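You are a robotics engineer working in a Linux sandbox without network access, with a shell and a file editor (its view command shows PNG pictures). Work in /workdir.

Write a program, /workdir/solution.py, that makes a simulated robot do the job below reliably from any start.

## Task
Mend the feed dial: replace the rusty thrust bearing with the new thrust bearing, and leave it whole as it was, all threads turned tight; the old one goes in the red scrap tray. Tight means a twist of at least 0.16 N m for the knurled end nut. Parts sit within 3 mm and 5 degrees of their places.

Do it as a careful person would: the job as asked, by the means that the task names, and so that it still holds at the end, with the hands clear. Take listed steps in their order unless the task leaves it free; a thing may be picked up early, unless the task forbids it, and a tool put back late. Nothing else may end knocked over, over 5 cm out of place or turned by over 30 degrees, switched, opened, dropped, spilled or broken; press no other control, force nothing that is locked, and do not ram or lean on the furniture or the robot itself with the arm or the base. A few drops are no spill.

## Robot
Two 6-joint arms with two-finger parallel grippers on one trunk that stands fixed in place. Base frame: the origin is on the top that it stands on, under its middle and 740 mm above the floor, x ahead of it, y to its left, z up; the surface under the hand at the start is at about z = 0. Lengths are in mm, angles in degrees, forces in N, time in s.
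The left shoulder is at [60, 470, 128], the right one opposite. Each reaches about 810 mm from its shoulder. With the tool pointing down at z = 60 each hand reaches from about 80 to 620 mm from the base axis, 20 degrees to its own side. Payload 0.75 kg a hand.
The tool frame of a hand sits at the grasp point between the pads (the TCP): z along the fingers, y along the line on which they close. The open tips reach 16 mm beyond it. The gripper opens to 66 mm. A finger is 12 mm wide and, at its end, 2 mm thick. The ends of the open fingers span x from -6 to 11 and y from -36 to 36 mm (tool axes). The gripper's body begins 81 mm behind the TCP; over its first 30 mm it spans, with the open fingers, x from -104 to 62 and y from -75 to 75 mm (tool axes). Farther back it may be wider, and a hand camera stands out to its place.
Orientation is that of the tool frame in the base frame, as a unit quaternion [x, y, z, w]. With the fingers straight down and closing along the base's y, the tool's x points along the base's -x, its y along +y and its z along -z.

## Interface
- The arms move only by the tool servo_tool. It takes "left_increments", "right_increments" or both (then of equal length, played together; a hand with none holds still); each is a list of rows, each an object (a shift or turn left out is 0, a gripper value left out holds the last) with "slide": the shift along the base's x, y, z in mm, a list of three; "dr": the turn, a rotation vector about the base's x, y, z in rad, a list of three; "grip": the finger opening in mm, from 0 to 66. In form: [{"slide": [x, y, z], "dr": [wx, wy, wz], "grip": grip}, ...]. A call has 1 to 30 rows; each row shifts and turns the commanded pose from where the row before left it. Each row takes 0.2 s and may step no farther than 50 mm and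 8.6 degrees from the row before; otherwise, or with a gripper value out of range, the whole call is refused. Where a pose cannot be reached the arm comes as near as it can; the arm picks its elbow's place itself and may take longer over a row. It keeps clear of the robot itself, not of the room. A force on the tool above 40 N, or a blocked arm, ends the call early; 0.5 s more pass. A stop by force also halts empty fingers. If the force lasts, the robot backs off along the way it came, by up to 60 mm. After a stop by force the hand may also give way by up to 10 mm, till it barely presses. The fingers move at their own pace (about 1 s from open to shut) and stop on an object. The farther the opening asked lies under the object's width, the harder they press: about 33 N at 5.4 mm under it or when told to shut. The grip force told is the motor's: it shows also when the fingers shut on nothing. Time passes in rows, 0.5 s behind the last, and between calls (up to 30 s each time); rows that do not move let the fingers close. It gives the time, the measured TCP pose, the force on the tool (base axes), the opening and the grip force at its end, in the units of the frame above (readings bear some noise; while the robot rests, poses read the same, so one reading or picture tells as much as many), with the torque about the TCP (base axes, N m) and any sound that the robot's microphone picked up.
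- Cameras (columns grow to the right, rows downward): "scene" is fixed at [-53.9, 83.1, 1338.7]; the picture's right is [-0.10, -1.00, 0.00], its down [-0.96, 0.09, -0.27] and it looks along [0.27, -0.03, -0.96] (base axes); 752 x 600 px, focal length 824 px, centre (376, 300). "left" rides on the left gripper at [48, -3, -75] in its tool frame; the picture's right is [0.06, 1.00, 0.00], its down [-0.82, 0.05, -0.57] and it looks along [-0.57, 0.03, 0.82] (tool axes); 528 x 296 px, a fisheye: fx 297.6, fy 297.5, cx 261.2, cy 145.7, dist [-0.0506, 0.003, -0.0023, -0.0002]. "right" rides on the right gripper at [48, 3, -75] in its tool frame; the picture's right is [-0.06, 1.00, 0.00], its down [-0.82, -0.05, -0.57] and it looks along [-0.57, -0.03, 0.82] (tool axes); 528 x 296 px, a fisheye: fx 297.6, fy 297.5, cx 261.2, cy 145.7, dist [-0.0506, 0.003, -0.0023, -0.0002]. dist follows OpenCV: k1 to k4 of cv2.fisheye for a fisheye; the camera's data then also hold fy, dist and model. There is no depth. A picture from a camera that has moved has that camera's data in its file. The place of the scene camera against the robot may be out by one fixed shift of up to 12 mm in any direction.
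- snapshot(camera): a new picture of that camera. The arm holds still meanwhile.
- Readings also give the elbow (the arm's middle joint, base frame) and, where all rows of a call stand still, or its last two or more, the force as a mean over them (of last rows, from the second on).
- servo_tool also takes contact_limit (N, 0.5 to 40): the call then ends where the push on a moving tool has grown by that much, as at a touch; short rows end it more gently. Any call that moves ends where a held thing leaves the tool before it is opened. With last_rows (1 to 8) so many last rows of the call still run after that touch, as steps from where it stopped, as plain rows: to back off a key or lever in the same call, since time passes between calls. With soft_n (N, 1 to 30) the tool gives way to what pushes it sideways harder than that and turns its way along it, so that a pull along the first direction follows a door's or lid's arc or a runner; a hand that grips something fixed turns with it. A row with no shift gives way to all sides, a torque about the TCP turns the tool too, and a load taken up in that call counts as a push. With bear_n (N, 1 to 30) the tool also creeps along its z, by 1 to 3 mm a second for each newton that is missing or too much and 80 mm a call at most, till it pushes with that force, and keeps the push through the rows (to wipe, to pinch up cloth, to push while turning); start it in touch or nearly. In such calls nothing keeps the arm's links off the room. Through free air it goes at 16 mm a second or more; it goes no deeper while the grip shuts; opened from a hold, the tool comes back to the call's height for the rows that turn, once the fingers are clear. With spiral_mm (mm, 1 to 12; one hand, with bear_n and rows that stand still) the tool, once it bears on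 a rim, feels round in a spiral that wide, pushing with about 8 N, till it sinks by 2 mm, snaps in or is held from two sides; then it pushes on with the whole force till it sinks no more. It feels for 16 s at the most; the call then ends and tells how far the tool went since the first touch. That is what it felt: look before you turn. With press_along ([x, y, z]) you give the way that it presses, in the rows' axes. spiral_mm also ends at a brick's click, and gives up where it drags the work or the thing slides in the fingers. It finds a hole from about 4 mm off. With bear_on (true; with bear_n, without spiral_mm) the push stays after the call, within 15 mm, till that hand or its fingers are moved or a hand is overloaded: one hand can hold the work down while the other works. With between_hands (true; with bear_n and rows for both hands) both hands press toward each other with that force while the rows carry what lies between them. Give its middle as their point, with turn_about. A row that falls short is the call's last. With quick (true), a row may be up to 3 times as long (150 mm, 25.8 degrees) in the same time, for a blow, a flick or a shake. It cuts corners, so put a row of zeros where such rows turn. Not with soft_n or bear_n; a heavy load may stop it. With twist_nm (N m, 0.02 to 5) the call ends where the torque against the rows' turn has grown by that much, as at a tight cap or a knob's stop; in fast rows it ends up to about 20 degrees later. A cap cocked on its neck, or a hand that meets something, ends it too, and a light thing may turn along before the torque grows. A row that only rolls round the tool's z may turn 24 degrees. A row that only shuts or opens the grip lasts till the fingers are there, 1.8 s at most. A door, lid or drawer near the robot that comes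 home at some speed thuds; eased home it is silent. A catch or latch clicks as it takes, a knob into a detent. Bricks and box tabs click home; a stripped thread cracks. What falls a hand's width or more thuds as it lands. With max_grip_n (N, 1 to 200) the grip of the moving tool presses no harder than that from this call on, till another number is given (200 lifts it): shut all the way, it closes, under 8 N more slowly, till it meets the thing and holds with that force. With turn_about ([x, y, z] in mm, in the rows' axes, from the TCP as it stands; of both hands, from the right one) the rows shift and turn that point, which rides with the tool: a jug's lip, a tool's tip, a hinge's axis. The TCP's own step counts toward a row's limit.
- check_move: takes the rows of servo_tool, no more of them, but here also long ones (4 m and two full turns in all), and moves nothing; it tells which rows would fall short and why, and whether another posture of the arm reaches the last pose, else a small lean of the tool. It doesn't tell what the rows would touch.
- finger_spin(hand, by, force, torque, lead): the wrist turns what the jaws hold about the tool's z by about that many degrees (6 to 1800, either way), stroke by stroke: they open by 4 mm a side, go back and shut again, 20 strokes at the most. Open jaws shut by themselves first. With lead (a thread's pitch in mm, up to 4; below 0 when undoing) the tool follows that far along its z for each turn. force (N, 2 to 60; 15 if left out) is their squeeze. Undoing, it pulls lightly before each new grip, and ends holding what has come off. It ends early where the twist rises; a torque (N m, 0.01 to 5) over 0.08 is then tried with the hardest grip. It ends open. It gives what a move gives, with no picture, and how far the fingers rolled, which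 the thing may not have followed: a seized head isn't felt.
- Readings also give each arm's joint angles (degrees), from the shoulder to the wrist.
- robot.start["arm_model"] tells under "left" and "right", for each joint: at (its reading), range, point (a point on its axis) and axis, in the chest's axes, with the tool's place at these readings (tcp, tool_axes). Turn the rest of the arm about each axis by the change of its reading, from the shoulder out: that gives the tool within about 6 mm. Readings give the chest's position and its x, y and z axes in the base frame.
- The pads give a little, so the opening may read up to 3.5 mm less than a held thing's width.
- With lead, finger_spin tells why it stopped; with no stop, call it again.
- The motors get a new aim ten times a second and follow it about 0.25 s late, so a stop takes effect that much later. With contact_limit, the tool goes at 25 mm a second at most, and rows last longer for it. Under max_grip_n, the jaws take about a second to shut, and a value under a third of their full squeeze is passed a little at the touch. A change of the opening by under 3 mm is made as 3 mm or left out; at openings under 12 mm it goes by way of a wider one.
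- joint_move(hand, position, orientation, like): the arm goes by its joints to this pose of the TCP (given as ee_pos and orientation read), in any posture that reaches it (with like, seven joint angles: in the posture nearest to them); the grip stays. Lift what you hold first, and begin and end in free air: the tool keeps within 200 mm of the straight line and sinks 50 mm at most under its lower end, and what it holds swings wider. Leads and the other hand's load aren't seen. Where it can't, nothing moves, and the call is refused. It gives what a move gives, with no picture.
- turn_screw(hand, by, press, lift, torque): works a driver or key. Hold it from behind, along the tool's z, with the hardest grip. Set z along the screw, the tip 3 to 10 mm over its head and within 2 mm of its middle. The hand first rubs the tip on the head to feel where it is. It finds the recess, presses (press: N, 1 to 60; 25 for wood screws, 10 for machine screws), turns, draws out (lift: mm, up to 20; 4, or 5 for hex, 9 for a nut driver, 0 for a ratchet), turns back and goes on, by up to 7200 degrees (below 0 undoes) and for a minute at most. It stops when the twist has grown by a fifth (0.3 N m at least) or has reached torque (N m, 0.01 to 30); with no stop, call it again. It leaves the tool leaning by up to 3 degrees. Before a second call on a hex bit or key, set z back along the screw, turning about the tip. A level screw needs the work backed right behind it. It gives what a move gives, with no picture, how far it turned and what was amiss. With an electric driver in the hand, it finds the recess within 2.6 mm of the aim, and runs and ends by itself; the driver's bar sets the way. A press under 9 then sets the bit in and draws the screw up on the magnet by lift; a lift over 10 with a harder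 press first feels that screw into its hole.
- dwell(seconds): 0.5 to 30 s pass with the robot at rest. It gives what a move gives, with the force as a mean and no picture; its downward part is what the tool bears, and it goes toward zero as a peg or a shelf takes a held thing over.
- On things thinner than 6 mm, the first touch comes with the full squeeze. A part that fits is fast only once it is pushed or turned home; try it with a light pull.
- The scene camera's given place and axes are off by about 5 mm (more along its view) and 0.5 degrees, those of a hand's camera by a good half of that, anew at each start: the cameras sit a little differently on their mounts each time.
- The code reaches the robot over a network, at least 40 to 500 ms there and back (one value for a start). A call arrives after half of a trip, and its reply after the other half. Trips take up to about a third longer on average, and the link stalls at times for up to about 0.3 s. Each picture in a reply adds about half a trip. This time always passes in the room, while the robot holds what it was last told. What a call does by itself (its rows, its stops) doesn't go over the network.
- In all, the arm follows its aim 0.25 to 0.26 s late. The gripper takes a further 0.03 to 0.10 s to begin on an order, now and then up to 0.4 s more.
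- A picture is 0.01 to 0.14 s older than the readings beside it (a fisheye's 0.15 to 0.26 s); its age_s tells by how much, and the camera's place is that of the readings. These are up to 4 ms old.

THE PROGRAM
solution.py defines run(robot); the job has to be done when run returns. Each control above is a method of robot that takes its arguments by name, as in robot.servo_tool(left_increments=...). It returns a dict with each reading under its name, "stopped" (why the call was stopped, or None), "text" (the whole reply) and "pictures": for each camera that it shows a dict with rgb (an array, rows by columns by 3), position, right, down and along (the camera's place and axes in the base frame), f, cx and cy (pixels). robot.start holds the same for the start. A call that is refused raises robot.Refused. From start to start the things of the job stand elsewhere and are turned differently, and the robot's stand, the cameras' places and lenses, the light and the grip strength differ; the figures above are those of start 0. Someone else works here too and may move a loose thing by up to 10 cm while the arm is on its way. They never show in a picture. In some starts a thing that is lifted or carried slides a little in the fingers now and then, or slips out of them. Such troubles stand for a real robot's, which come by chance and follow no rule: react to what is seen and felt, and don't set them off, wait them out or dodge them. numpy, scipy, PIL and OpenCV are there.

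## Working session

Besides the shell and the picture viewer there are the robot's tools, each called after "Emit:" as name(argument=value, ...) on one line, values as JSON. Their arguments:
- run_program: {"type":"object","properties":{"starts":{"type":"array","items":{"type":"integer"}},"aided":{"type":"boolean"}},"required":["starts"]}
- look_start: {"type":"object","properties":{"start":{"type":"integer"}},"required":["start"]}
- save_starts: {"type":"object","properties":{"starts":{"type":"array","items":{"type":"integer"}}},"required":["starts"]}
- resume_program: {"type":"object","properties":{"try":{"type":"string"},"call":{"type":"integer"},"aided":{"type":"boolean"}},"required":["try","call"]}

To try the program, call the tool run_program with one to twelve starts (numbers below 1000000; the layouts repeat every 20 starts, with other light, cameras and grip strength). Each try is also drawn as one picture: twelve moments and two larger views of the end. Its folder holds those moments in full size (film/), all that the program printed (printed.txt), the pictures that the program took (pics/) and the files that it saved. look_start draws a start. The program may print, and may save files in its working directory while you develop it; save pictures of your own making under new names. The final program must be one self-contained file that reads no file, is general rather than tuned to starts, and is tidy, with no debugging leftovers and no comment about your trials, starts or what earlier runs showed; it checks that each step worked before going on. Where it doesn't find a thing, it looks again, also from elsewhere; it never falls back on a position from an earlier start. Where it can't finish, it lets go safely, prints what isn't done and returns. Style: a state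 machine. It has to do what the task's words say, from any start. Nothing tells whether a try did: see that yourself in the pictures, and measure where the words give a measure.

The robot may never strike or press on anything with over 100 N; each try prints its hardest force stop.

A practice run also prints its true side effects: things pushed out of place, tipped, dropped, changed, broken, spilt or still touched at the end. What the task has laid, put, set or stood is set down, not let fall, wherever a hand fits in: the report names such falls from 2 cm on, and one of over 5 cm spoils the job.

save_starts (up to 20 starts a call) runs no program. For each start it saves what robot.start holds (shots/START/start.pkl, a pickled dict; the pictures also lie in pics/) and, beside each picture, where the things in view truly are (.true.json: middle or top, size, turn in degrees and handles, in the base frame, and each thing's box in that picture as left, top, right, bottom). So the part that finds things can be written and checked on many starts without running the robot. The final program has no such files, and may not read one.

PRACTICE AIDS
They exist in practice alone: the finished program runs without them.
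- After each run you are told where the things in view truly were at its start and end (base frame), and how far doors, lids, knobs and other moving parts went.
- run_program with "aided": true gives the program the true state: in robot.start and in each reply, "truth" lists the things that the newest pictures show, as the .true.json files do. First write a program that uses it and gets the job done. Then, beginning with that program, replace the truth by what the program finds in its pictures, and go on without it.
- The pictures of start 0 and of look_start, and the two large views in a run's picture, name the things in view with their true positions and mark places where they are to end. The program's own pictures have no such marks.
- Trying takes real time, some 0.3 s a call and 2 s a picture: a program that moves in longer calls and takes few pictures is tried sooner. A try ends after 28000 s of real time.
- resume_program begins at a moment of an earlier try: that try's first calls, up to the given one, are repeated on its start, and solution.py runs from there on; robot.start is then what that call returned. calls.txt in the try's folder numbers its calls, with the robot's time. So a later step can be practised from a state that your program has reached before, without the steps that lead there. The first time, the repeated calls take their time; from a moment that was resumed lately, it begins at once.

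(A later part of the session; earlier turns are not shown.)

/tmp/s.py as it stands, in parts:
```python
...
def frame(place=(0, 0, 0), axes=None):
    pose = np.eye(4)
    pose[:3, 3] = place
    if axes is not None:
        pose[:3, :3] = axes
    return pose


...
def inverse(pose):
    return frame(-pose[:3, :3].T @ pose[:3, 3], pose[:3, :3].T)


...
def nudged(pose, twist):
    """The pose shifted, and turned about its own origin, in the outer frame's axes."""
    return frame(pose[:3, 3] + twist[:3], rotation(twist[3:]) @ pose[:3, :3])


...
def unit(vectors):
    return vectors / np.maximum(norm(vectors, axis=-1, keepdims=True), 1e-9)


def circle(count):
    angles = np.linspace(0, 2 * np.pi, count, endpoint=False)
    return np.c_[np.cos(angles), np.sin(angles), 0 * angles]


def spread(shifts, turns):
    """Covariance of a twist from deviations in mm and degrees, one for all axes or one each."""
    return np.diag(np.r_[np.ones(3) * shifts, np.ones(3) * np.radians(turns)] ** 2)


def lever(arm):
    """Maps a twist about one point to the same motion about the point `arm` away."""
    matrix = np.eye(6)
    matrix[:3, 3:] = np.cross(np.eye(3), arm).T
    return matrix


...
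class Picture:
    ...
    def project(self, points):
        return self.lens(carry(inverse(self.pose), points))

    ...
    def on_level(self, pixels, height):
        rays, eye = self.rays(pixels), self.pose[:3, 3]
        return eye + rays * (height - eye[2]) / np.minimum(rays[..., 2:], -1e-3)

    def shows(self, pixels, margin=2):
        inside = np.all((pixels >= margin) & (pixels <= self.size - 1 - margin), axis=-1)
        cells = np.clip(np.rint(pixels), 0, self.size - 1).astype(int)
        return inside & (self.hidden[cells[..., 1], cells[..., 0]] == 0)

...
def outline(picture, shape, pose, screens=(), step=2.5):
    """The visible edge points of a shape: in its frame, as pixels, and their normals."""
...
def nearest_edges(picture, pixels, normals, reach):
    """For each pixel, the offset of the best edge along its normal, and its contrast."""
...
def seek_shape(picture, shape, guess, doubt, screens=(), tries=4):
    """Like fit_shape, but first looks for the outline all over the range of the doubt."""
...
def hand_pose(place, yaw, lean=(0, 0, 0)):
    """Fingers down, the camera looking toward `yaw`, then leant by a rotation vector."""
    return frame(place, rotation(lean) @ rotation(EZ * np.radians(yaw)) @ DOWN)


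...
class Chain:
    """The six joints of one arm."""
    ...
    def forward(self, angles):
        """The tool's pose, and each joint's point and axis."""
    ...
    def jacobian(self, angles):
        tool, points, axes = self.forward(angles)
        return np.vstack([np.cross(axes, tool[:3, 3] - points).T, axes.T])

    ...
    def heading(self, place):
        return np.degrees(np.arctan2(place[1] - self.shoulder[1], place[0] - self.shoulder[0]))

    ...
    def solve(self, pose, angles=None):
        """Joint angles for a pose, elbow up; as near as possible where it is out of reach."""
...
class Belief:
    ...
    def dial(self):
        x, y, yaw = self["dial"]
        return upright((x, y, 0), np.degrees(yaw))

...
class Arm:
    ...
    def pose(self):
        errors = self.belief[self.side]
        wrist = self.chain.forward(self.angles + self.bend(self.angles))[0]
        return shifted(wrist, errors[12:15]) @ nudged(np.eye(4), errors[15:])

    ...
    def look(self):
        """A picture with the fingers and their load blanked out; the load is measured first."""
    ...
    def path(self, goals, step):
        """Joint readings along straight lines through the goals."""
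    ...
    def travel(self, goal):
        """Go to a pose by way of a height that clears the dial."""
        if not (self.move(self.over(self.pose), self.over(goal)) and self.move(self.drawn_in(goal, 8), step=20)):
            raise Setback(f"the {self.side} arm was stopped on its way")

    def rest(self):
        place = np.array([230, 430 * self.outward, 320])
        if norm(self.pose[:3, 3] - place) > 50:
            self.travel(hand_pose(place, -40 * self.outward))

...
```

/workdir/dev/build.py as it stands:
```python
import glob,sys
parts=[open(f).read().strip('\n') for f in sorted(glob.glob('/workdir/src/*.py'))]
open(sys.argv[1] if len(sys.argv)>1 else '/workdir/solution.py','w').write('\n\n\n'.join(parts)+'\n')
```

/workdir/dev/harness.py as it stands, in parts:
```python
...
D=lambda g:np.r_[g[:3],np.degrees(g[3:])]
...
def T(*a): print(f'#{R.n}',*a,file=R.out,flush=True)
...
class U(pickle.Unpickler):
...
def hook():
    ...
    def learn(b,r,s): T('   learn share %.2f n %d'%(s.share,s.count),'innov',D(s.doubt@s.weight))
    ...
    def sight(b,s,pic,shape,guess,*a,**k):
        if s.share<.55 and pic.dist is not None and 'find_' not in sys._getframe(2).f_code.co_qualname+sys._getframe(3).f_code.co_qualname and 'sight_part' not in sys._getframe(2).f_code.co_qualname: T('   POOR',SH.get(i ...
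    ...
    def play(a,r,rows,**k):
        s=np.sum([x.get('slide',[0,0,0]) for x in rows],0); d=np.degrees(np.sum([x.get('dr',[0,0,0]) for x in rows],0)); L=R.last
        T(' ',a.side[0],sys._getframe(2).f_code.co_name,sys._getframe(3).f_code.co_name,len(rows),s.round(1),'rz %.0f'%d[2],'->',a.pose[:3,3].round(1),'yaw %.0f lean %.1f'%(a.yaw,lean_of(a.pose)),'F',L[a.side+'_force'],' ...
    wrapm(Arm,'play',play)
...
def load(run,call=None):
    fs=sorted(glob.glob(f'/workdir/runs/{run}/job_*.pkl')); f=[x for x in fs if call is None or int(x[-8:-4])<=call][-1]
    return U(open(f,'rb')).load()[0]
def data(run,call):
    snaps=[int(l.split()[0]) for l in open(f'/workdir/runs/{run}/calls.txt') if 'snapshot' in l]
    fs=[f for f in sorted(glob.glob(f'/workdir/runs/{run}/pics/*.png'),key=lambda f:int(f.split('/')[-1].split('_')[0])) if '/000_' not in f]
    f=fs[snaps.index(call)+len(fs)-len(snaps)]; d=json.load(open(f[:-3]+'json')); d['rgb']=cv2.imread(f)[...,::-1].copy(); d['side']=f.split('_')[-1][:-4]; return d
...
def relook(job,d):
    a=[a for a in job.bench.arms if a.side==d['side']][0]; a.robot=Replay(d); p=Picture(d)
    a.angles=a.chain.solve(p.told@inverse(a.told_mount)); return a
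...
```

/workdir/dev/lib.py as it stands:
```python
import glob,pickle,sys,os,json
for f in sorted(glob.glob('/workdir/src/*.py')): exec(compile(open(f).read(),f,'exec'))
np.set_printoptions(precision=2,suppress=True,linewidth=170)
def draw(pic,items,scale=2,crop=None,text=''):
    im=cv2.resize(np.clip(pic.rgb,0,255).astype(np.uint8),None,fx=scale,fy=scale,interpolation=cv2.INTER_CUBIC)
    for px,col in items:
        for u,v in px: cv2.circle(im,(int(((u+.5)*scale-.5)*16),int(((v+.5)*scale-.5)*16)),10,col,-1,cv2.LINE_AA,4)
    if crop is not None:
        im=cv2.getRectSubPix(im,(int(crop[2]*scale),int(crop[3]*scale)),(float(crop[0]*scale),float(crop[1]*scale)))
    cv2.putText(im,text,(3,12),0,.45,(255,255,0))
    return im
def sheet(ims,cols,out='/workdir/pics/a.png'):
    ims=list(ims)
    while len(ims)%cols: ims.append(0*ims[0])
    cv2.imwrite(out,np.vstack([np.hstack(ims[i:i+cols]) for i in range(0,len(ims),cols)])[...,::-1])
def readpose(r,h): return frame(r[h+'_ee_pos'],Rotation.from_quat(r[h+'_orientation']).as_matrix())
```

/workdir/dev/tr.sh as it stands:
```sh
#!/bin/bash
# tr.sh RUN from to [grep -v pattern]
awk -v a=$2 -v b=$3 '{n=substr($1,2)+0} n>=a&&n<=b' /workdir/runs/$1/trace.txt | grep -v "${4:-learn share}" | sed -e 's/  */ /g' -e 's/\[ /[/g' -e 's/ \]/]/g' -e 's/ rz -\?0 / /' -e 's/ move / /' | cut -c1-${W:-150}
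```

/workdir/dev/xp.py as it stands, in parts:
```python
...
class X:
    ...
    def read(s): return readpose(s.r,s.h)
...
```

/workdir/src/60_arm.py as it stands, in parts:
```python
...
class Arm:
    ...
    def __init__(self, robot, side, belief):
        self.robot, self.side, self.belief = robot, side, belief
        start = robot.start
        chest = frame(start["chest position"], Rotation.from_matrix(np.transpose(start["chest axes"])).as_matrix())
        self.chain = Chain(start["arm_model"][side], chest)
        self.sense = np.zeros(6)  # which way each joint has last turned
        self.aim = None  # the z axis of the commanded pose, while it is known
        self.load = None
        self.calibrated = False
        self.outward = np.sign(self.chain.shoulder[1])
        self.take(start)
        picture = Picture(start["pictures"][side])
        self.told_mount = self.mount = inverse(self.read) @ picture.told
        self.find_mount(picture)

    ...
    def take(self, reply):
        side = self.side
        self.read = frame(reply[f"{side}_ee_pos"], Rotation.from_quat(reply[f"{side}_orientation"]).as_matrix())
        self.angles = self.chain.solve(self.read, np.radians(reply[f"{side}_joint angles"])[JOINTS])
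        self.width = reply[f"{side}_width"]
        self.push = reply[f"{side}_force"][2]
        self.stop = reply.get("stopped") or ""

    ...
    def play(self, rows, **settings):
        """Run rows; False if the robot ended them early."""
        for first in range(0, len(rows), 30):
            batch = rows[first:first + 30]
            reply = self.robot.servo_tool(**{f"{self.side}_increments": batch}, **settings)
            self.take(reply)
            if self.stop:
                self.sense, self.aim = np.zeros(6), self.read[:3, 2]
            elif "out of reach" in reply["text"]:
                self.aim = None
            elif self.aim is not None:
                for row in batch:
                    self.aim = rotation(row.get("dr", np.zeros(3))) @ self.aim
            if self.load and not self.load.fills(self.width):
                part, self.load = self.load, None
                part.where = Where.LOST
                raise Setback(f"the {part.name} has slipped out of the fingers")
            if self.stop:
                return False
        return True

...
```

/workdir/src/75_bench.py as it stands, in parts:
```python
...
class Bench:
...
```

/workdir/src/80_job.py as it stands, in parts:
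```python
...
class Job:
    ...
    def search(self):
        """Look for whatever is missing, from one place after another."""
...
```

View /workdir/pics/a.png

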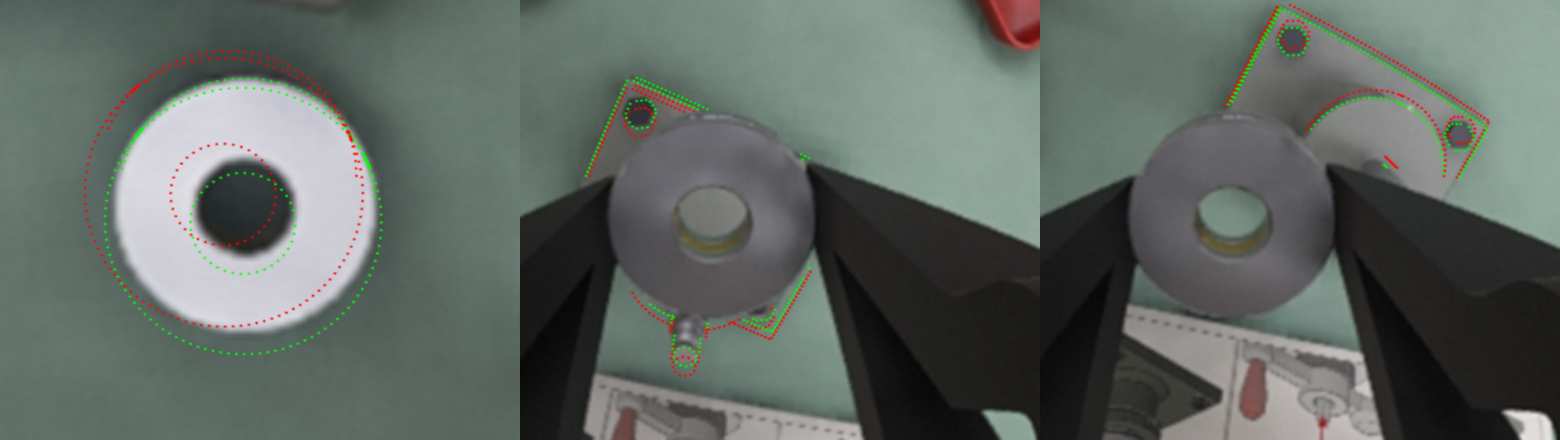

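```bash
cd /workdir && grep -h "seize" runs/01[4-8]_start*/trace.txt | awk '{print $NF}' | tr '\n' ' '; echo; ls runs; cat > dev/t32.py <<'E'
import sys; sys.path.insert(0,'/workdir/dev')
from harness import *
def circ(p,c,z,r0,reach=4):
    c=np.array(c[:2]); r=r0
    for it in range(4):
        o=circle(60); pts=np.r_[c,z]+r*o; px=p.project(pts); n=unit(p.project(pts+.1*o)-px)
        off,con=nearest_edges(p,px,n,reach if it<2 else 2)
        q=p.on_level(px+off[:,None]*n,z)[:,:2]; k=p.shows(px)&(con>4)
        for _ in range(4):
            s=np.linalg.lstsq(np.c_[2*q[k],np.ones(k.sum())],(q[k]**2).sum(1),rcond=None)[0]; c=s[:2]; r=np.sqrt(s[2]+c@c)
            e=abs(norm(q-c,axis=1)-r); k=k&(e<max(.2,np.percentile(e[k],80)))
    return c,r,k.sum()
ims=[]
for run,name,attr in (('018_start29','new bearing','new'),('018_start29','rusty bearing','old'),('018_start35','new bearing','new'),('018_start35','rusty bearing','old')):
    L=[l for l in open(f'runs/{run}/trace.txt') if 'on table '+name in l]
    for l in L[-4:]:
        c=int(l.split()[0][1:]); job=load(run,c-1); job2=load(run,c+8)
        d=data(run,c); a=relook(job,d); a.load=None; a.width=50; p=a.look()
        part=getattr(job2.bench,attr); z=part.on_table[2,3]
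        s=job.bench.belief.sight(p,part.shape,part.on_table,spread((6,6,.2),(.25,.25,.01)))
        f=nudged(part.on_table,s.doubt@s.weight)
        c1,r1,n1=circ(p,f[:3,3],z+12,6.3,5); c2,r2,n2=circ(p,c1,z+12,16.7)
        print(run,c,name,'share %.2f'%s.share,'cam z %.0f'%p.pose[2,3],'bore %.2f'%r1,n1,'outer %.2f'%r2,n2,c2-c1)
        m=p.project(np.r_[c1,z+12]); ims.append(draw(p,[],2.5,(*m,120,120),str(c)))
sheet(ims,5)
E
python dev/t32.py
```

```text
26.9 29.5 37.1 55.4 33.2 32.1 32.5 55.5 37.2 29.5 26.8 26.2 28.8 37.2 55.4 33.0 32.3 33.2 55.4 37.2 29.5 26.8 0.0 43.7 0.0 43.3 26.5 29.4 36.1 53.6 32.4 33.4 32.4 53.6 36.1 29.4 26.2 26.4 29.4 37.2 55.5 33.2 32.5 32.5 32.5 55.5 36.0 29.4 27.0 26.4 29.6 37.2 55.2 32.8 32.8 55.2 55.2 37.2 37.2 37.2 29.6 29.6 29.6 29.6 26.4 26.3 29.5 37.1 55.4 33.2 33.4 55.4 37.2 29.5 26.4 
002_start4
003_start0
004_start2
004_start4
004_start5
005_start2
005_start4
006_start0
006_start18
007_start4
008_start4
009_start4
010_start4
011_start0
011_start1
011_start10
011_start13
011_start15
011_start17
011_start3
011_start5
011_start8
011_start9
012_start1
013_start1
013_start4
014_start4
015_start0
015_start10
015_start15
015_start17
015_start18
015_start9
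016_start15
017_start17
018_start29
018_start35
018_start29 429 new bearing share 0.41 cam z 157 bore 6.07 60 outer 16.09 60 [ 0.   -0.05]
018_start29 452 new bearing share 0.50 cam z 155 bore 6.20 60 outer 16.43 60 [-0.04 -0.01]
018_start29 456 new bearing share 0.83 cam z 126 bore 6.37 60 outer 16.67 60 [-0.1  -0.06]
018_start29 459 new bearing share 0.83 cam z 103 bore 6.48 57 outer 16.82 56 [-0.05 -0.04]
018_start29 264 rusty bearing share 0.66 cam z 150 bore 6.43 53 outer 17.02 32 [-0.48 -0.03]
018_start35 258 new bearing share 0.83 cam z 141 bore 6.23 60 outer 16.50 57 [-0.01 -0.  ]
018_start35 263 new bearing share 0.79 cam z 111 bore 6.41 59 outer 16.88 52 [-0.05 -0.01]
018_start35 266 new bearing share 0.69 cam z 89 bore 6.47 43 outer 17.02 45 [ 0.01 -0.04]
018_start35 254 rusty bearing share 0.81 cam z 135 bore 6.09 56 outer 16.76 52 [-0.06 -0.03]
```

```bash
cd /workdir && python - <<'E'
import json,glob
for t in json.load(open(glob.glob('shots/9/pics/*scene.true.json')[0])) if isinstance(json.load(open(glob.glob('shots/9/pics/*scene.true.json')[0])),list) else json.load(open(glob.glob('shots/9/pics/*scene.true.json')[0]))['things']: print({k:v for k,v in t.items() if k!='box'})
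E
grep "calibrated\|end nut True" runs/018_start29/trace.txt | head -5 | cut -c1-150
cat > dev/t31.py <<'E'
import sys; sys.path.insert(0,'/workdir/dev')
from harness import *
run='018_start29'
ims=[]
job=load(run,461); b=job.bench
print('dial',b.belief['dial'])
for c in (465,468,477):
    d=data(run,c); a=relook(job,d); a.width=32.8; p=a.look()
    s=b.belief.sight(p,BASE,b.belief.dial,spread(.02,.01),on_dial=True)
    print(c,s.share,s.count,D(s.doubt@s.weight), np.sqrt(np.diag(s.doubt))[:3],np.degrees(np.sqrt(np.diag(s.doubt))[3:]))
    fitp=nudged(b.belief.dial,s.doubt@s.weight)
    lp=a.pose@a.load.in_hand
    car=lever(b.belief.dial[:3,3]-p.pose[:3,3])
    w=seek_shape(p,BASE,b.belief.dial,car@spread(5,2)@car.T,tries=8)
    print('  wide',w.share,w.count,D(gap(w.pose,b.belief.dial)),'rel',(inverse(w.pose)@lp)[:3,3],'narrow rel',(inverse(fitp)@lp)[:3,3],np.degrees(a.angles))
    ims.append(draw(p,[(outline(p,BASE,w.pose)[1],(255,0,0)),(outline(p,BASE,fitp)[1],(0,255,0))],2.5,(290,110,210,220)))
    b.belief.learn(s)
sheet(ims,3)
E
python dev/t31.py
```

```text
{'name': 'new thrust bearing', 'centre': [298.0, -83.0, 6.0], 'size': [34.0, 34.0, 12.0], 'yaw': 66.0, 'tilt': 0, 'foot_top_z': [0.0, 12.0]}
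{'name': 'graduated drum', 'centre': [370.0, -30.0, 93.0], 'size': [56.0, 56.0, 22.0], 'yaw': -90.0, 'tilt': 0, 'foot_top_z': [82.0, 104.0]}
{'name': 'black lock ring', 'centre': [370.0, -30.0, 110.0], 'size': [38.0, 38.0, 12.0], 'yaw': -90.0, 'tilt': 0, 'foot_top_z': [104.0, 116.0]}
{'name': 'ball crank', 'centre': [370.0, -36.0, 143.0], 'size': [106.0, 30.0, 54.0], 'yaw': -90.0, 'tilt': 0, 'foot_top_z': [116.0, 170.0]}
{'name': 'knurled end nut', 'centre': [370.0, -30.0, 144.0], 'size': [28.0, 28.0, 18.0], 'yaw': -90.0, 'tilt': 0, 'foot_top_z': [135.0, 153.0]}
{'name': 'red scrap tray', 'top': [149.0, 41.0, 4.0], 'size': [116.0, 86.0], 'yaw': -122.0}
{'name': 'red scrap tray', 'centre': [149.0, 41.0, 13.0], 'size': [130.0, 100.0, 25.0], 'yaw': 58.0, 'tilt': 0, 'foot_top_z': [0.0, 25.0]}
{'name': 'blue twist drill', 'centre': [300.0, 391.0, 30.0], 'size': [20.0, 20.0, 98.0], 'yaw': -90.0, 'tilt': 90, 'foot_top_z': [20.0, 40.0]}
{'name': 'feed dial leaflet', 'centre': [582.0, -9.0, 133.0], 'size': [420.0, 193.0, 265.0], 'yaw': -78.0, 'tilt': 0, 'foot_top_z': [0.0, 265.0]}
{'name': 'bronze reducing sleeve', 'centre': [438.0, 391.0, 30.0], 'size': [24.0, 24.0, 46.0], 'yaw': -90.0, 'tilt': 90, 'foot_top_z': [18.0, 42.0]}
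{'name': 'red bar stop', 'centre': [309.0, 447.0, 30.0], 'size': [20.0, 20.0, 80.0], 'yaw': -90.0, 'tilt': 90, 'foot_top_z': [20.0, 40.0]}
#14    calibrated right dial [364.01 -30.59  -0.  ] ([370.0, -30.0, 144.0], -90.0, 0)
#21    on dial end nut True z 134.7 yaw -0.0 ([370.0, -30.0, 144.0], -90.0, 0)
#34    on dial end nut True z 133.5 yaw -0.0 ([370.0, -30.0, 144.0], -90.0, 0)
#46    on dial end nut True z 135.5 yaw -0.0 ([370.0, -30.0, 145.0], -141.0, 0)
#58    on dial end nut True z 136.5 yaw -0.0 ([370.0, -30.0, 146.0], 161.0, 0)
dial [364.93 -29.85  -0.01]
465 0.5111494660377502 143 [-3.74 -1.21 -0.77 -0.14  0.45  0.01] [1.19 1.21 0.66] [0.2 0.2 0.2]
  wide 0.6792839169502258 115 [-3.2  -2.51 -8.83 -1.1   1.75 -0.61] rel [-56.87 -17.64 190.01] narrow rel [-52.12 -15.08 183.46] [ 57.72  38.61  37.45   4.52 111.21  26.94]
468 0.7516913414001465 192 [ 3.52  1.03  0.16  0.09 -0.45 -0.15] [1.07 1.02 0.69] [0.18 0.18 0.2 ]
  wide 0.7778909206390381 192 [ 3.76  0.97  1.03 -0.18 -0.87  0.01] rel [  4.68 -58.12 187.18] narrow rel [  3.72 -57.28 188.34] [ 49.84  37.84  37.74   3.22 111.09  17.87]
477 0.4826209545135498 225 [ 3.93  2.93  0.08  0.37 -0.4  -0.07] [0.91 0.92 0.74] [0.18 0.18 0.19]
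  wide 0.679599404335022 229 [ 3.99  5.02  0.22  0.54 -0.14 -0.15] rel [ -8.11  -9.16 153.6 ] narrow rel [ -7.37  -7.5  153.73] [ 54.05  53.54  15.22   4.06 118.01  22.76]
```

View /workdir/pics/a.png

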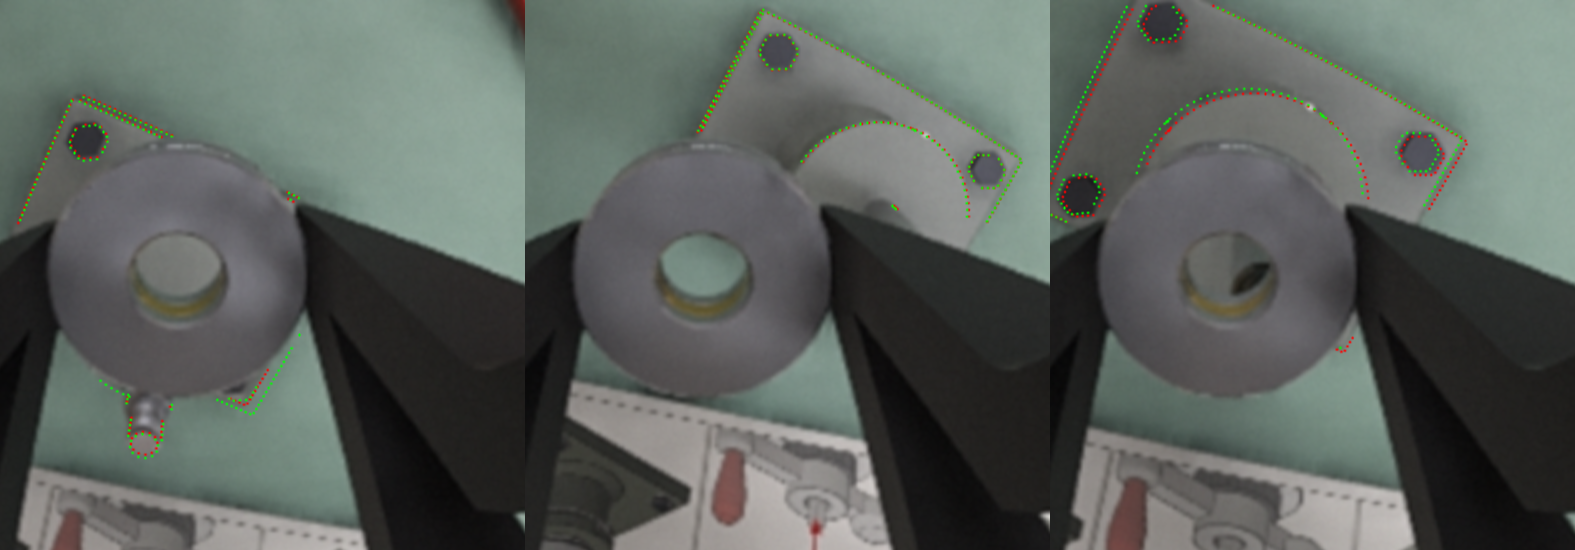

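```bash
cd /workdir && W=170 dev/tr.sh 018_start29 993 1012 "xx"; python - <<'E'
import re,glob,numpy as np
for f in sorted(glob.glob('/workdir/runs/01[4-8]_start*/trace.txt')):
    L=open(f).read().split('\n'); off=None; out=[]; st=None; last=None; spir=0
    for l in L+['==== END x']:
        m=re.search(r'calibrated \w+ dial \[\s*(\S+)\s+(\S+).*\(\[(\S+), (\S+),',l)
        if m and off is None: v=list(map(float,m.groups())); off=np.array(v[:2])-v[2:]
        if '====' in l:
            if st=='PUT_ON' and last is not None: out.append(last+f' s{spir}')
            st=l.split('==== ')[1].split()[0]; last=None; spir=0
        if 'feel_for' in l or 'wiggle' in l: spir+=1
        m=re.search(r'load (\w+).* at \[\s*(\S+)\s+(\S+)\s+(\S+)\s*\].*true \(\[(\S+), (\S+), (\S+)\]',l)
        if m and off is not None:
            v=np.array(list(map(float,m.groups()[1:]))); e=v[:2]-v[3:5]-off+((0,-6) if m.group(1)=='crank' else (0,0)); last='%s(%.1f,%.1f)'%(m.group(1)[:3],*e)
    print(f.split('/')[-2],off,out)
E
```

```text
#993 r settle 2 [-1.5 2. -6.8] -> [365.1 -31.5 177.9] yaw 60 lean 0.5 F [-7.0, -13.2, -5.4] tw 0.03 w 26.4 
#994 r settle 2 [-0.5 1.2 3.5] -> [365.6 -28.9 179.8] yaw 60 lean 0.7 F [4.8, 4.1, 4.6] tw -0.01 w 26.4 
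#995 r settle 2 [-1.6 -2.2 9.1] -> [364.3 -30.2 175.9] yaw 60 lean 0.3 F [9.8, 13.6, -0.1] tw -0.01 w 26.4 
#996 r settle 2 [0.8 1. 5.2] -> [365.1 -29.7 179.7] yaw 60 lean 0.7 F [1.8, 1.5, -5.5] tw -0.03 w 26.4 
#997 load end nut in hand [1.74 -0.04 21.09] tilt [-0.45 -0.25] at [364.22 -30.76 158.86] yaw 150.0 true None
#998 r settle 2 [-1. -1.6 -8.1] -> [364.6 -30.5 173.8] yaw 60 lean 0.7 F [16.3, 22.0, 5.3] tw -0.02 w 26.4 
#999 r creep 2 [-0.2 0.4 -4.] -> [364.2 -30.9 170.4] yaw 60 lean 0.6 F [0.7, 0.5, -4.7] tw -0.05 w 26.4 
#1000 r creep 2 [0.2 0.7 -4.] -> [363.7 -30.4 172.5] yaw 60 lean 0.7 F [4.7, 7.3, 1.5] tw 0.01 w 26.4 
#1001 r creep 2 [1.2 0.9 -16.3] -> [365.5 -29.8 165.4] yaw 60 lean 0.8 F [-1.7, -3.0, 1.8] tw 0.03 w 26.4 
#1002 r creep 1 [-1.6 -1.1 10.] -> [365.5 -30.1 164.3] yaw 60 lean 0.9 F [15.8, 21.4, 7.4] tw 0.04 w 26.4 
#1003 r creep 1 [-1.2 -0.1 -1.2] -> [365.4 -30.1 164.2] yaw 60 lean 1.1 F [12.0, 16.4, 4.5] tw -0.06 w 26.4 
#1004 r creep 1 [-1.3 -0.5 -13.5] -> [365.4 -30.1 164.2] yaw 60 lean 1.3 F [9.6, 11.2, 7.1] tw -0.01 w 26.4 
#1005 r creep 1 [-0.3 1. 1.5] -> [365.4 -30.1 164.2] yaw 60 lean 1.2 F [-4.0, -8.6, -3.7] tw 0.01 w 26.4 
#1006 r creep 1 [-1.1 -0.1 -1.2] -> [365.4 -30.1 164.2] yaw 60 lean 1.2 F [4.3, 3.6, 1.8] tw -0.02 w 26.4 
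#1007 r creep 1 [-1.1 -0.1 -1.2] -> [365.4 -30. 164.2] yaw 60 lean 1.0 F [8.4, 9.6, 5.0] tw -0.01 w 26.4 
#1008 r creep 1 [-1.9 -1.4 -3.8] -> [365.4 -30. 164.2] yaw 59 lean 1.0 F [17.8, 23.0, 15.7] tw 0.01 w 26.4 
#1009 r creep 1 [-0.8 -0.2 -1.1] -> [365.4 -30.1 164.1] yaw 59 lean 1.0 F [4.7, 4.6, 6.5] tw 0.02 w 26.4 
#1010 r grip release 1 [0 0 0] -> [357.1 -33.2 153.6] yaw 60 lean 1.9 F [3.1, 4.2, 3.6] tw 0.01 w 37.2 
#1011 r creep 5 [0.4 0.7 22.4] -> [356.1 -32.1 174.4] yaw 61 lean 1.3 F [-11.7, -16.6, -5.2] tw -0.05 w 37.2 
#1012 r creep 3 [0.5 -0.9 8.9] -> [355.8 -32.1 184.8] yaw 61 lean 1.8 F [-11.7, -17.8, -6.4] tw 0.02 w 37.2 
014_start4 [-7.79  2.29] ['new(0.6,0.3) s0', 'dru(-0.6,-0.2) s0', 'loc(-0.7,-0.4) s0', 'cra(0.0,-0.5) s0', 'end(0.5,-0.5) s0']
015_start0 [-0.27  5.67] ['new(2.2,-0.2) s0', 'new(1.9,-0.2) s0', 'dru(2.3,-1.0) s0', 'loc(2.1,-0.4) s0', 'cra(2.6,-1.1) s0', 'end(1.3,-0.4) s0']
015_start10 [2.15 1.42] []
015_start15 [-0.62 -0.35] []
015_start17 [-1.34 -2.8 ] ['new(0.1,1.6) s0', 'dru(-0.4,1.3) s0', 'dru(-0.4,0.9) s0', 'loc(-0.4,1.1) s0', 'cra(0.4,1.1) s0', 'end(-0.7,1.2) s0']
015_start18 [-1.28  0.48] ['new(1.4,-1.2) s0', 'dru(0.7,-0.9) s0', 'loc(0.5,-0.6) s0', 'cra(0.2,-0.5) s0', 'end(0.2,-0.7) s0']
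015_start9 [-6.13 -0.97] []
016_start15 None []
017_start17 None []
018_start29 [-5.99 -0.59] ['new(4.9,5.7) s2']
018_start35 [1.52 0.13] ['new(-0.0,-0.9) s1', 'dru(-0.9,0.7) s0', 'loc(-0.4,1.5) s0', 'cra(0.2,2.0) s0', 'end(-0.7,0.5) s0']
```

```bash
cd /workdir && python dev/build.py /workdir/dev/fallback.py && cat > solution.py <<'E'
import sys; sys.path.insert(0,'/workdir/dev')
import harness
from harness import *
def run(robot):
    rng=np.random.default_rng(1); log=[]
    class Lg:
        start=robot.start; Refused=robot.Refused
        def servo_tool(s,**k):
            r=robot.servo_tool(**k); log.append((k,{a:b for a,b in r.items() if a!='pictures'})); return r
    b=Bench(Lg())
    for a in b.arms: a.rest()
    for a,places in ((b.arms[1],((360,-35,215),(230,-230,215))),(b.arms[0],((330,30,215),))):
        for p in places:
            a.travel(hand_pose(p,a.chain.heading(p))); home=a.read.copy(); cmd=np.zeros(6)
            for i in range(36):
                t=rng.normal(size=6)*np.r_[2,2,6,np.radians([.5,.5,1])]*rng.choice([.4,1,1.5]); t[0]-=2; d=t-cmd; cmd=t
                a.play([{'slide':d[:3].tolist(),'dr':d[3:].tolist()}])
        a.rest()
    pickle.dump((log,{k:v for k,v in robot.start.items() if k!='pictures'}),open('log.pkl','wb'))
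E
```

```text
(no output)
```

Emit:
run_program(starts=[29,35,17], aided=true)

```text
start 29: the program ran to its end; ended at 112 s after 122 calls; force stops 0; side effects: none; picture: runs/019_start29/film.png
truly, at the start (base frame, mm): new thrust bearing middle [299.0, -82.0, 6.0], turned 66.0 degrees; graduated drum middle [370.0, -30.0, 93.0], turned -90.0 degrees; black lock ring middle [370.0, -30.0, 110.0], turned -90.0 degrees; ball crank middle [370.0, -36.0, 143.0], turned -90.0 degrees; knurled end nut middle [370.0, -30.0, 144.0], turned -90.0 degrees; red scrap tray top [149.0, 41.0, 4.0], turned -122.0 degrees; red scrap tray middle [149.0, 41.0, 13.0], turned 58.0 degrees; feed dial leaflet middle [582.0, -8.0, 133.0], turned -78.0 degrees; blue twist drill middle [300.0, 391.0, 30.0], turned -90.0 degrees
truly, at the end (base frame, mm): new thrust bearing middle [299.0, -82.0, 6.0], turned 66.0 degrees; graduated drum middle [370.0, -30.0, 93.0], turned -90.0 degrees; black lock ring middle [370.0, -30.0, 110.0], turned -90.0 degrees; ball crank middle [370.0, -36.0, 143.0], turned -90.0 degrees; knurled end nut middle [370.0, -30.0, 144.0], turned -90.0 degrees; red scrap tray top [149.0, 41.0, 4.0], turned -122.0 degrees; red bar stop middle [309.0, 447.0, 30.0], turned -90.0 degrees; blue twist drill middle [300.0, 391.0, 30.0], turned -90.0 degrees; green countersink middle [309.0, 503.0, 30.0], turned -90.0 degrees; yellow center drill middle [310.0, 559.0, 30.0], turned -90.0 degrees; tooling board middle [355.0, 475.0, 15.0], turned -90.0 degrees; bronze reducing sleeve middle [438.0, 447.0, 30.0], turned -90.0 degrees; bronze reducing sleeve middle [438.0, 391.0, 30.0], turned -90.0 degrees; bronze reducing sleeve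 middle [438.0, 503.0, 30.0], turned -90.0 degrees; bronze reducing sleeve middle [438.0, 559.0, 30.0], turned -90.0 degrees

start 35: the program ran to its end; ended at 118 s after 122 calls; force stops 0; side effects: none; picture: runs/019_start35/film.png
truly, at the start (base frame, mm): new thrust bearing middle [269.0, 109.0, 6.0], turned 29.0 degrees; graduated drum middle [320.0, 20.0, 93.0], turned -90.0 degrees; black lock ring middle [320.0, 20.0, 110.0], turned -90.0 degrees; ball crank middle [320.0, 14.0, 143.0], turned -90.0 degrees; knurled end nut middle [320.0, 20.0, 144.0], turned -90.0 degrees; red scrap tray top [395.0, 181.0, 4.0], turned 69.0 degrees; red scrap tray middle [395.0, 181.0, 13.0], turned -111.0 degrees; blue twist drill middle [250.0, 441.0, 30.0], turned -90.0 degrees; feed dial leaflet middle [585.0, -28.0, 133.0], turned -89.0 degrees; bronze reducing sleeve middle [388.0, 441.0, 30.0], turned -90.0 degrees; red bar stop middle [259.0, 497.0, 30.0], turned -90.0 degrees; bronze reducing sleeve middle [388.0, 497.0, 30.0], turned -90.0 degrees
truly, at the end (base frame, mm): new thrust bearing middle [269.0, 109.0, 6.0], turned 29.0 degrees; graduated drum middle [320.0, 20.0, 93.0], turned -90.0 degrees; black lock ring middle [320.0, 20.0, 110.0], turned -90.0 degrees; ball crank middle [320.0, 14.0, 143.0], turned -90.0 degrees; knurled end nut middle [320.0, 20.0, 144.0], turned -90.0 degrees; red scrap tray top [395.0, 181.0, 4.0], turned 69.0 degrees; blue twist drill middle [250.0, 441.0, 30.0], turned -90.0 degrees; red bar stop middle [259.0, 497.0, 30.0], turned -90.0 degrees; green countersink middle [259.0, 553.0, 30.0], turned -90.0 degrees; bronze reducing sleeve middle [388.0, 441.0, 30.0], turned -90.0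 degrees; bronze reducing sleeve middle [388.0, 497.0, 30.0], turned -90.0 degrees; tooling board middle [305.0, 525.0, 15.0], turned -90.0 degrees; yellow center drill middle [260.0, 609.0, 30.0], turned -90.0 degrees; bronze reducing sleeve middle [388.0, 553.0, 30.0], turned -90.0 degrees; bronze reducing sleeve middle [388.0, 609.0, 30.0], turned -90.0 degrees; red scrap tray middle [395.0, 181.0, 13.0], turned -111.0 degrees

start 17: the program ran to its end; ended at 118 s after 122 calls; force stops 0; side effects: none; picture: runs/019_start17/film.png
truly, at the start (base frame, mm): new thrust bearing middle [463.0, -43.0, 6.0], turned -151.0 degrees; graduated drum middle [370.0, -130.0, 93.0], turned -90.0 degrees; black lock ring middle [370.0, -130.0, 110.0], turned -90.0 degrees; ball crank middle [370.0, -136.0, 143.0], turned -90.0 degrees; knurled end nut middle [370.0, -130.0, 144.0], turned -90.0 degrees; rusty thrust bearing middle [370.0, -130.0, 76.0], turned -90.0 degrees; red scrap tray top [442.0, 112.0, 4.0], turned 68.0 degrees; yellow center drill middle [310.0, 459.0, 30.0], turned -90.0 degrees; green countersink middle [309.0, 403.0, 30.0], turned -90.0 degrees; red bar stop middle [309.0, 347.0, 30.0], turned -90.0 degrees; bronze reducing sleeve middle [438.0, 459.0, 30.0], turned -90.0 degrees; bronze reducing sleeve middle [438.0, 403.0, 30.0], turned -90.0 degrees; tooling board middle [355.0, 375.0, 15.0], turned -90.0 degrees; bronze reducing sleeve middle [438.0, 347.0, 30.0], turned -90.0 degrees; blue twist drill middle [300.0, 291.0, 30.0], turned -90.0 degrees; bronze reducing sleeve middle [438.0, 291.0, 30.0], turned -90.0 degrees
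truly, at the end (base frame, mm): new thrust bearing middle [463.0, -43.0, 6.0], turned -151.0 degrees; graduated drum middle [370.0, -130.0, 93.0], turned -90.0 degrees; black lock ring middle [370.0, -130.0, 110.0], turned -90.0 degrees; ball crank middle [370.0, -136.0, 143.0], turned -90.0 degrees; knurled end nut middle [370.0, -130.0, 144.0], turned -90.0 degrees; rusty thrust bearing middle [370.0, -130.0, 76.0], turned -90.0 degrees; red scrap tray top [442.0, 112.0, 4.0], turned 68.0 degrees; green countersink middle [309.0, 403.0, 30.0], turned -90.0 degrees; yellow center drill middle [310.0, 459.0, 30.0], turned -90.0 degrees; red bar stop middle [309.0, 347.0, 30.0], turned -90.0 degrees; blue twist drill middle [300.0, 291.0, 30.0], turned -90.0 degrees; tooling board middle [355.0, 375.0, 15.0], turned -90.0 degrees; bronze reducing sleeve middle [438.0, 459.0, 30.0], turned -90.0 degrees; bronze reducing sleeve middle [438.0, 403.0, 30.0], turned -90.0 degrees; bronze reducing sleeve middle [438.0, 347.0, 30.0], turned -90.0 degrees; bronze reducing sleeve middle [438.0, 291.0, 30.0], turned -90.0 degrees
```

```bash
cd /workdir && cat > dev/t33.py <<'E'
import sys; sys.path.insert(0,'/workdir/dev')
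from harness import *
import matplotlib; matplotlib.use('Agg'); import matplotlib.pyplot as plt
fig,ax=plt.subplots(6,6,figsize=(16,12)); row=0
for run in (29,35,17):
    log,start=pickle.load(open(f'runs/019_start{run}/log.pkl','rb'))
    chest=frame(start["chest position"], Rotation.from_matrix(np.transpose(start["chest axes"])).as_matrix())
    for side in ('right','left'):
        ch=Chain(start['arm_model'][side],chest); cmd=readpose(start,side); X=[]
        for k,r in log:
            rows=k.get(side+'_increments')
            if not rows: continue
            for x in rows: cmd=nudged(cmd,np.r_[x.get('slide',[0,0,0]),x.get('dr',[0,0,0])])
            q=ch.solve(readpose(r,side),np.radians(r[side+'_joint angles'])[JOINTS]); c=ch.solve(cmd,q)
            w=np.r_[np.array(r[side+'_force'])/1000,r[side+'_wrist_torque']]; tau=ch.jacobian(q).T@w
            if 'out of reach' in r['text']: print('oor',run,side,len(X))
            if len(rows)==1 and q[0]==q[0]: X.append(np.r_[np.degrees(c-q),tau,r[side+'_ee_pos'][1]])
        X=np.array(X); X=X[abs(X[:,12])<300]
        grp=(abs(X[:,12])>150)*1
        out=[]
        for j in range(6):
            ax[row,j].scatter(X[:,j],X[:,6+j],c=grp,s=8,cmap='bwr'); ax[row,j].set_title(f'{run} {side} J{j+1}',fontsize=8)
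            A=np.c_[X[:,j],grp==0,grp==1]; s=np.linalg.lstsq(A,X[:,6+j],rcond=None)[0]; out.append('%.2f(%.2f|%.2f)'%(s[0],np.std(A@s-X[:,6+j]),np.ptp(X[:,6+j])/2))
        print(run,side,*out); row+=1
plt.tight_layout(); plt.savefig('pics/a.png',dpi=80)
E
python dev/t33.py
```

```text
Traceback (most recent call last):
  File "/workdir/dev/t33.py", line 3, in <module>
    import matplotlib; matplotlib.use('Agg'); import matplotlib.pyplot as plt
    ^^^^^^^^^^^^^^^^^
ModuleNotFoundError: No module named 'matplotlib'
```

```bash
cd /workdir && python - <<'E'
s=open('dev/t33.py').read()
s=s.replace("import matplotlib; matplotlib.use('Agg'); import matplotlib.pyplot as plt\nfig,ax=plt.subplots(6,6,figsize=(16,12)); row=0","""ims=[];row=0
def sc(x,y,g,t):
    im=np.full((150,220,3),255,np.uint8)
    for a,b,c in zip(x,y,g): cv2.circle(im,(int(10+200*(a-x.min())/np.ptp(x)),int(140-120*(b-y.min())/np.ptp(y))),2,(255,0,0) if c else (0,0,255),-1)
    cv2.putText(im,t+' x%.1f..%.1f y%.2f..%.2f'%(x.min(),x.max(),y.min(),y.max()),(2,11),0,.33,(0,0,0)); im[-1]=0; im[:,-1]=0; ims.append(im)""")
s=s.replace("ax[row,j].scatter(X[:,j],X[:,6+j],c=grp,s=8,cmap='bwr'); ax[row,j].set_title(f'{run} {side} J{j+1}',fontsize=8)","sc(X[:,j],X[:,6+j],grp,f'J{j+1}')")
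s=s.replace("plt.tight_layout(); plt.savefig('pics/a.png',dpi=80)","sheet(ims,6)")
open('dev/t33.py','w').write(s)
E
python dev/t33.py
```

```text
29 right -0.40(0.20|0.57) 1.01(1.10|2.42) -2.08(2.34|4.94) -0.27(0.12|0.31) 3.20(2.02|4.49) -0.03(0.03|0.08)
29 left -0.49(0.25|0.57) 1.81(1.33|2.58) -3.03(3.58|5.33) -0.41(0.11|0.29) 3.15(3.41|4.68) -0.05(0.03|0.07)
35 right -0.41(0.23|0.68) 1.09(1.38|2.66) -2.81(2.71|5.35) -0.16(0.11|0.30) 3.27(2.54|5.04) -0.03(0.03|0.09)
35 left -0.82(0.32|0.70) 1.54(1.10|2.25) -2.93(3.32|4.81) -0.26(0.13|0.27) 3.32(3.30|4.38) -0.06(0.04|0.08)
17 right -0.41(0.25|0.75) 1.19(1.28|2.81) -2.30(2.65|5.43) -0.28(0.13|0.37) 3.02(2.59|5.17) -0.05(0.04|0.08)
17 left -0.93(0.27|0.59) 1.20(1.29|2.24) -1.80(3.52|5.02) -0.24(0.13|0.30) 3.60(3.18|4.49) -0.05(0.04|0.08)
```

View /workdir/pics/a.png

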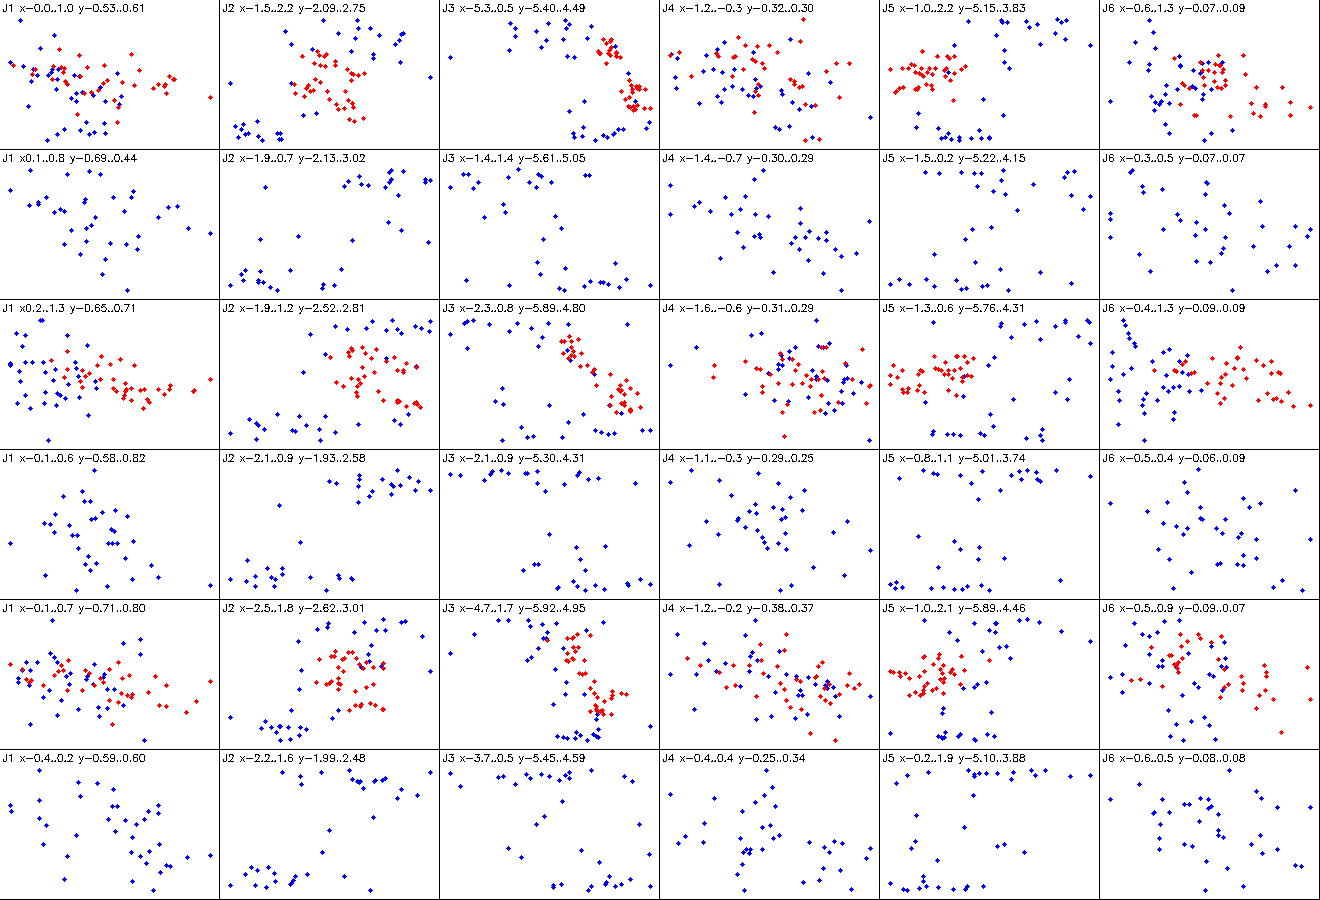

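```bash
cd /workdir && python - <<'E'
s=open('dev/t33.py').read()
s=s.replace("tau=ch.jacobian(q).T@w","J=ch.jacobian(q)[:3]/1000; F=w[:3]*1000; tau=np.r_[np.linalg.solve(J[:,:3],J@J.T@F),J[:,:3].T@F]")
s=s.replace("np.degrees(c-q),tau","np.degrees(c-q)[[0,1,2,0,1,2]],tau")
open('dev/t34.py','w').write(s)
E
python dev/t34.py
```

```text
29 right -0.52(0.25|0.65) -0.96(0.64|2.05) -4.86(5.22|11.33) -0.42(0.20|0.57) 1.20(1.31|2.75) -2.25(2.55|5.27)
29 left -0.63(0.29|0.63) -0.83(0.67|1.92) -6.52(7.93|11.66) -0.56(0.25|0.56) 2.04(1.50|2.89) -3.20(3.79|5.63)
35 right -0.59(0.28|0.81) -1.20(0.65|1.80) -5.95(6.17|12.45) -0.44(0.23|0.72) 1.28(1.58|3.00) -3.04(2.90|5.63)
35 left -1.04(0.36|0.78) -0.99(0.67|2.05) -6.42(7.46|10.69) -0.90(0.32|0.69) 1.75(1.26|2.56) -3.12(3.49|5.10)
17 right -0.61(0.29|0.79) -1.05(0.71|2.19) -5.12(5.90|13.01) -0.43(0.24|0.71) 1.36(1.47|3.17) -2.48(2.84|5.77)
17 left -1.11(0.30|0.69) -0.92(0.73|2.35) -4.15(8.06|10.96) -0.99(0.26|0.62) 1.39(1.47|2.55) -1.90(3.76|5.32)
```

```bash
cd /workdir && python - <<'E'
s=open('dev/t33.py').read()
s=s.replace("tau=ch.jacobian(q).T@w","_,pts,axs=ch.forward(q); F=w[:3]; tau=np.r_[np.cross(axs[:3],pts[4]-pts[:3])@F,axs[3:]@w[3:]]")
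open('dev/t34.py','w').write(s)
E
python dev/t34.py
```

```text
29 right -0.42(0.21|0.58) -1.78(0.72|2.92) -0.26(1.03|1.81) -0.32(0.08|0.14) -0.36(0.25|0.38) -0.03(0.03|0.08)
29 left -0.55(0.25|0.56) -2.21(0.92|2.85) -0.45(0.55|1.11) -0.34(0.07|0.13) -0.29(0.26|0.38) -0.06(0.03|0.07)
35 right -0.45(0.23|0.72) -2.17(0.83|2.94) -0.68(1.01|1.98) -0.27(0.07|0.14) -0.40(0.24|0.36) -0.03(0.03|0.09)
35 left -0.95(0.32|0.71) -2.32(0.92|3.28) -0.35(0.46|0.95) -0.23(0.08|0.13) -0.31(0.22|0.33) -0.06(0.04|0.08)
17 right -0.44(0.23|0.67) -1.95(0.85|2.97) -0.44(1.12|2.04) -0.33(0.07|0.14) -0.35(0.25|0.38) -0.05(0.04|0.08)
17 left -0.97(0.26|0.59) -1.97(1.10|3.11) -0.13(0.51|1.31) -0.31(0.09|0.15) -0.24(0.25|0.34) -0.05(0.04|0.08)
```

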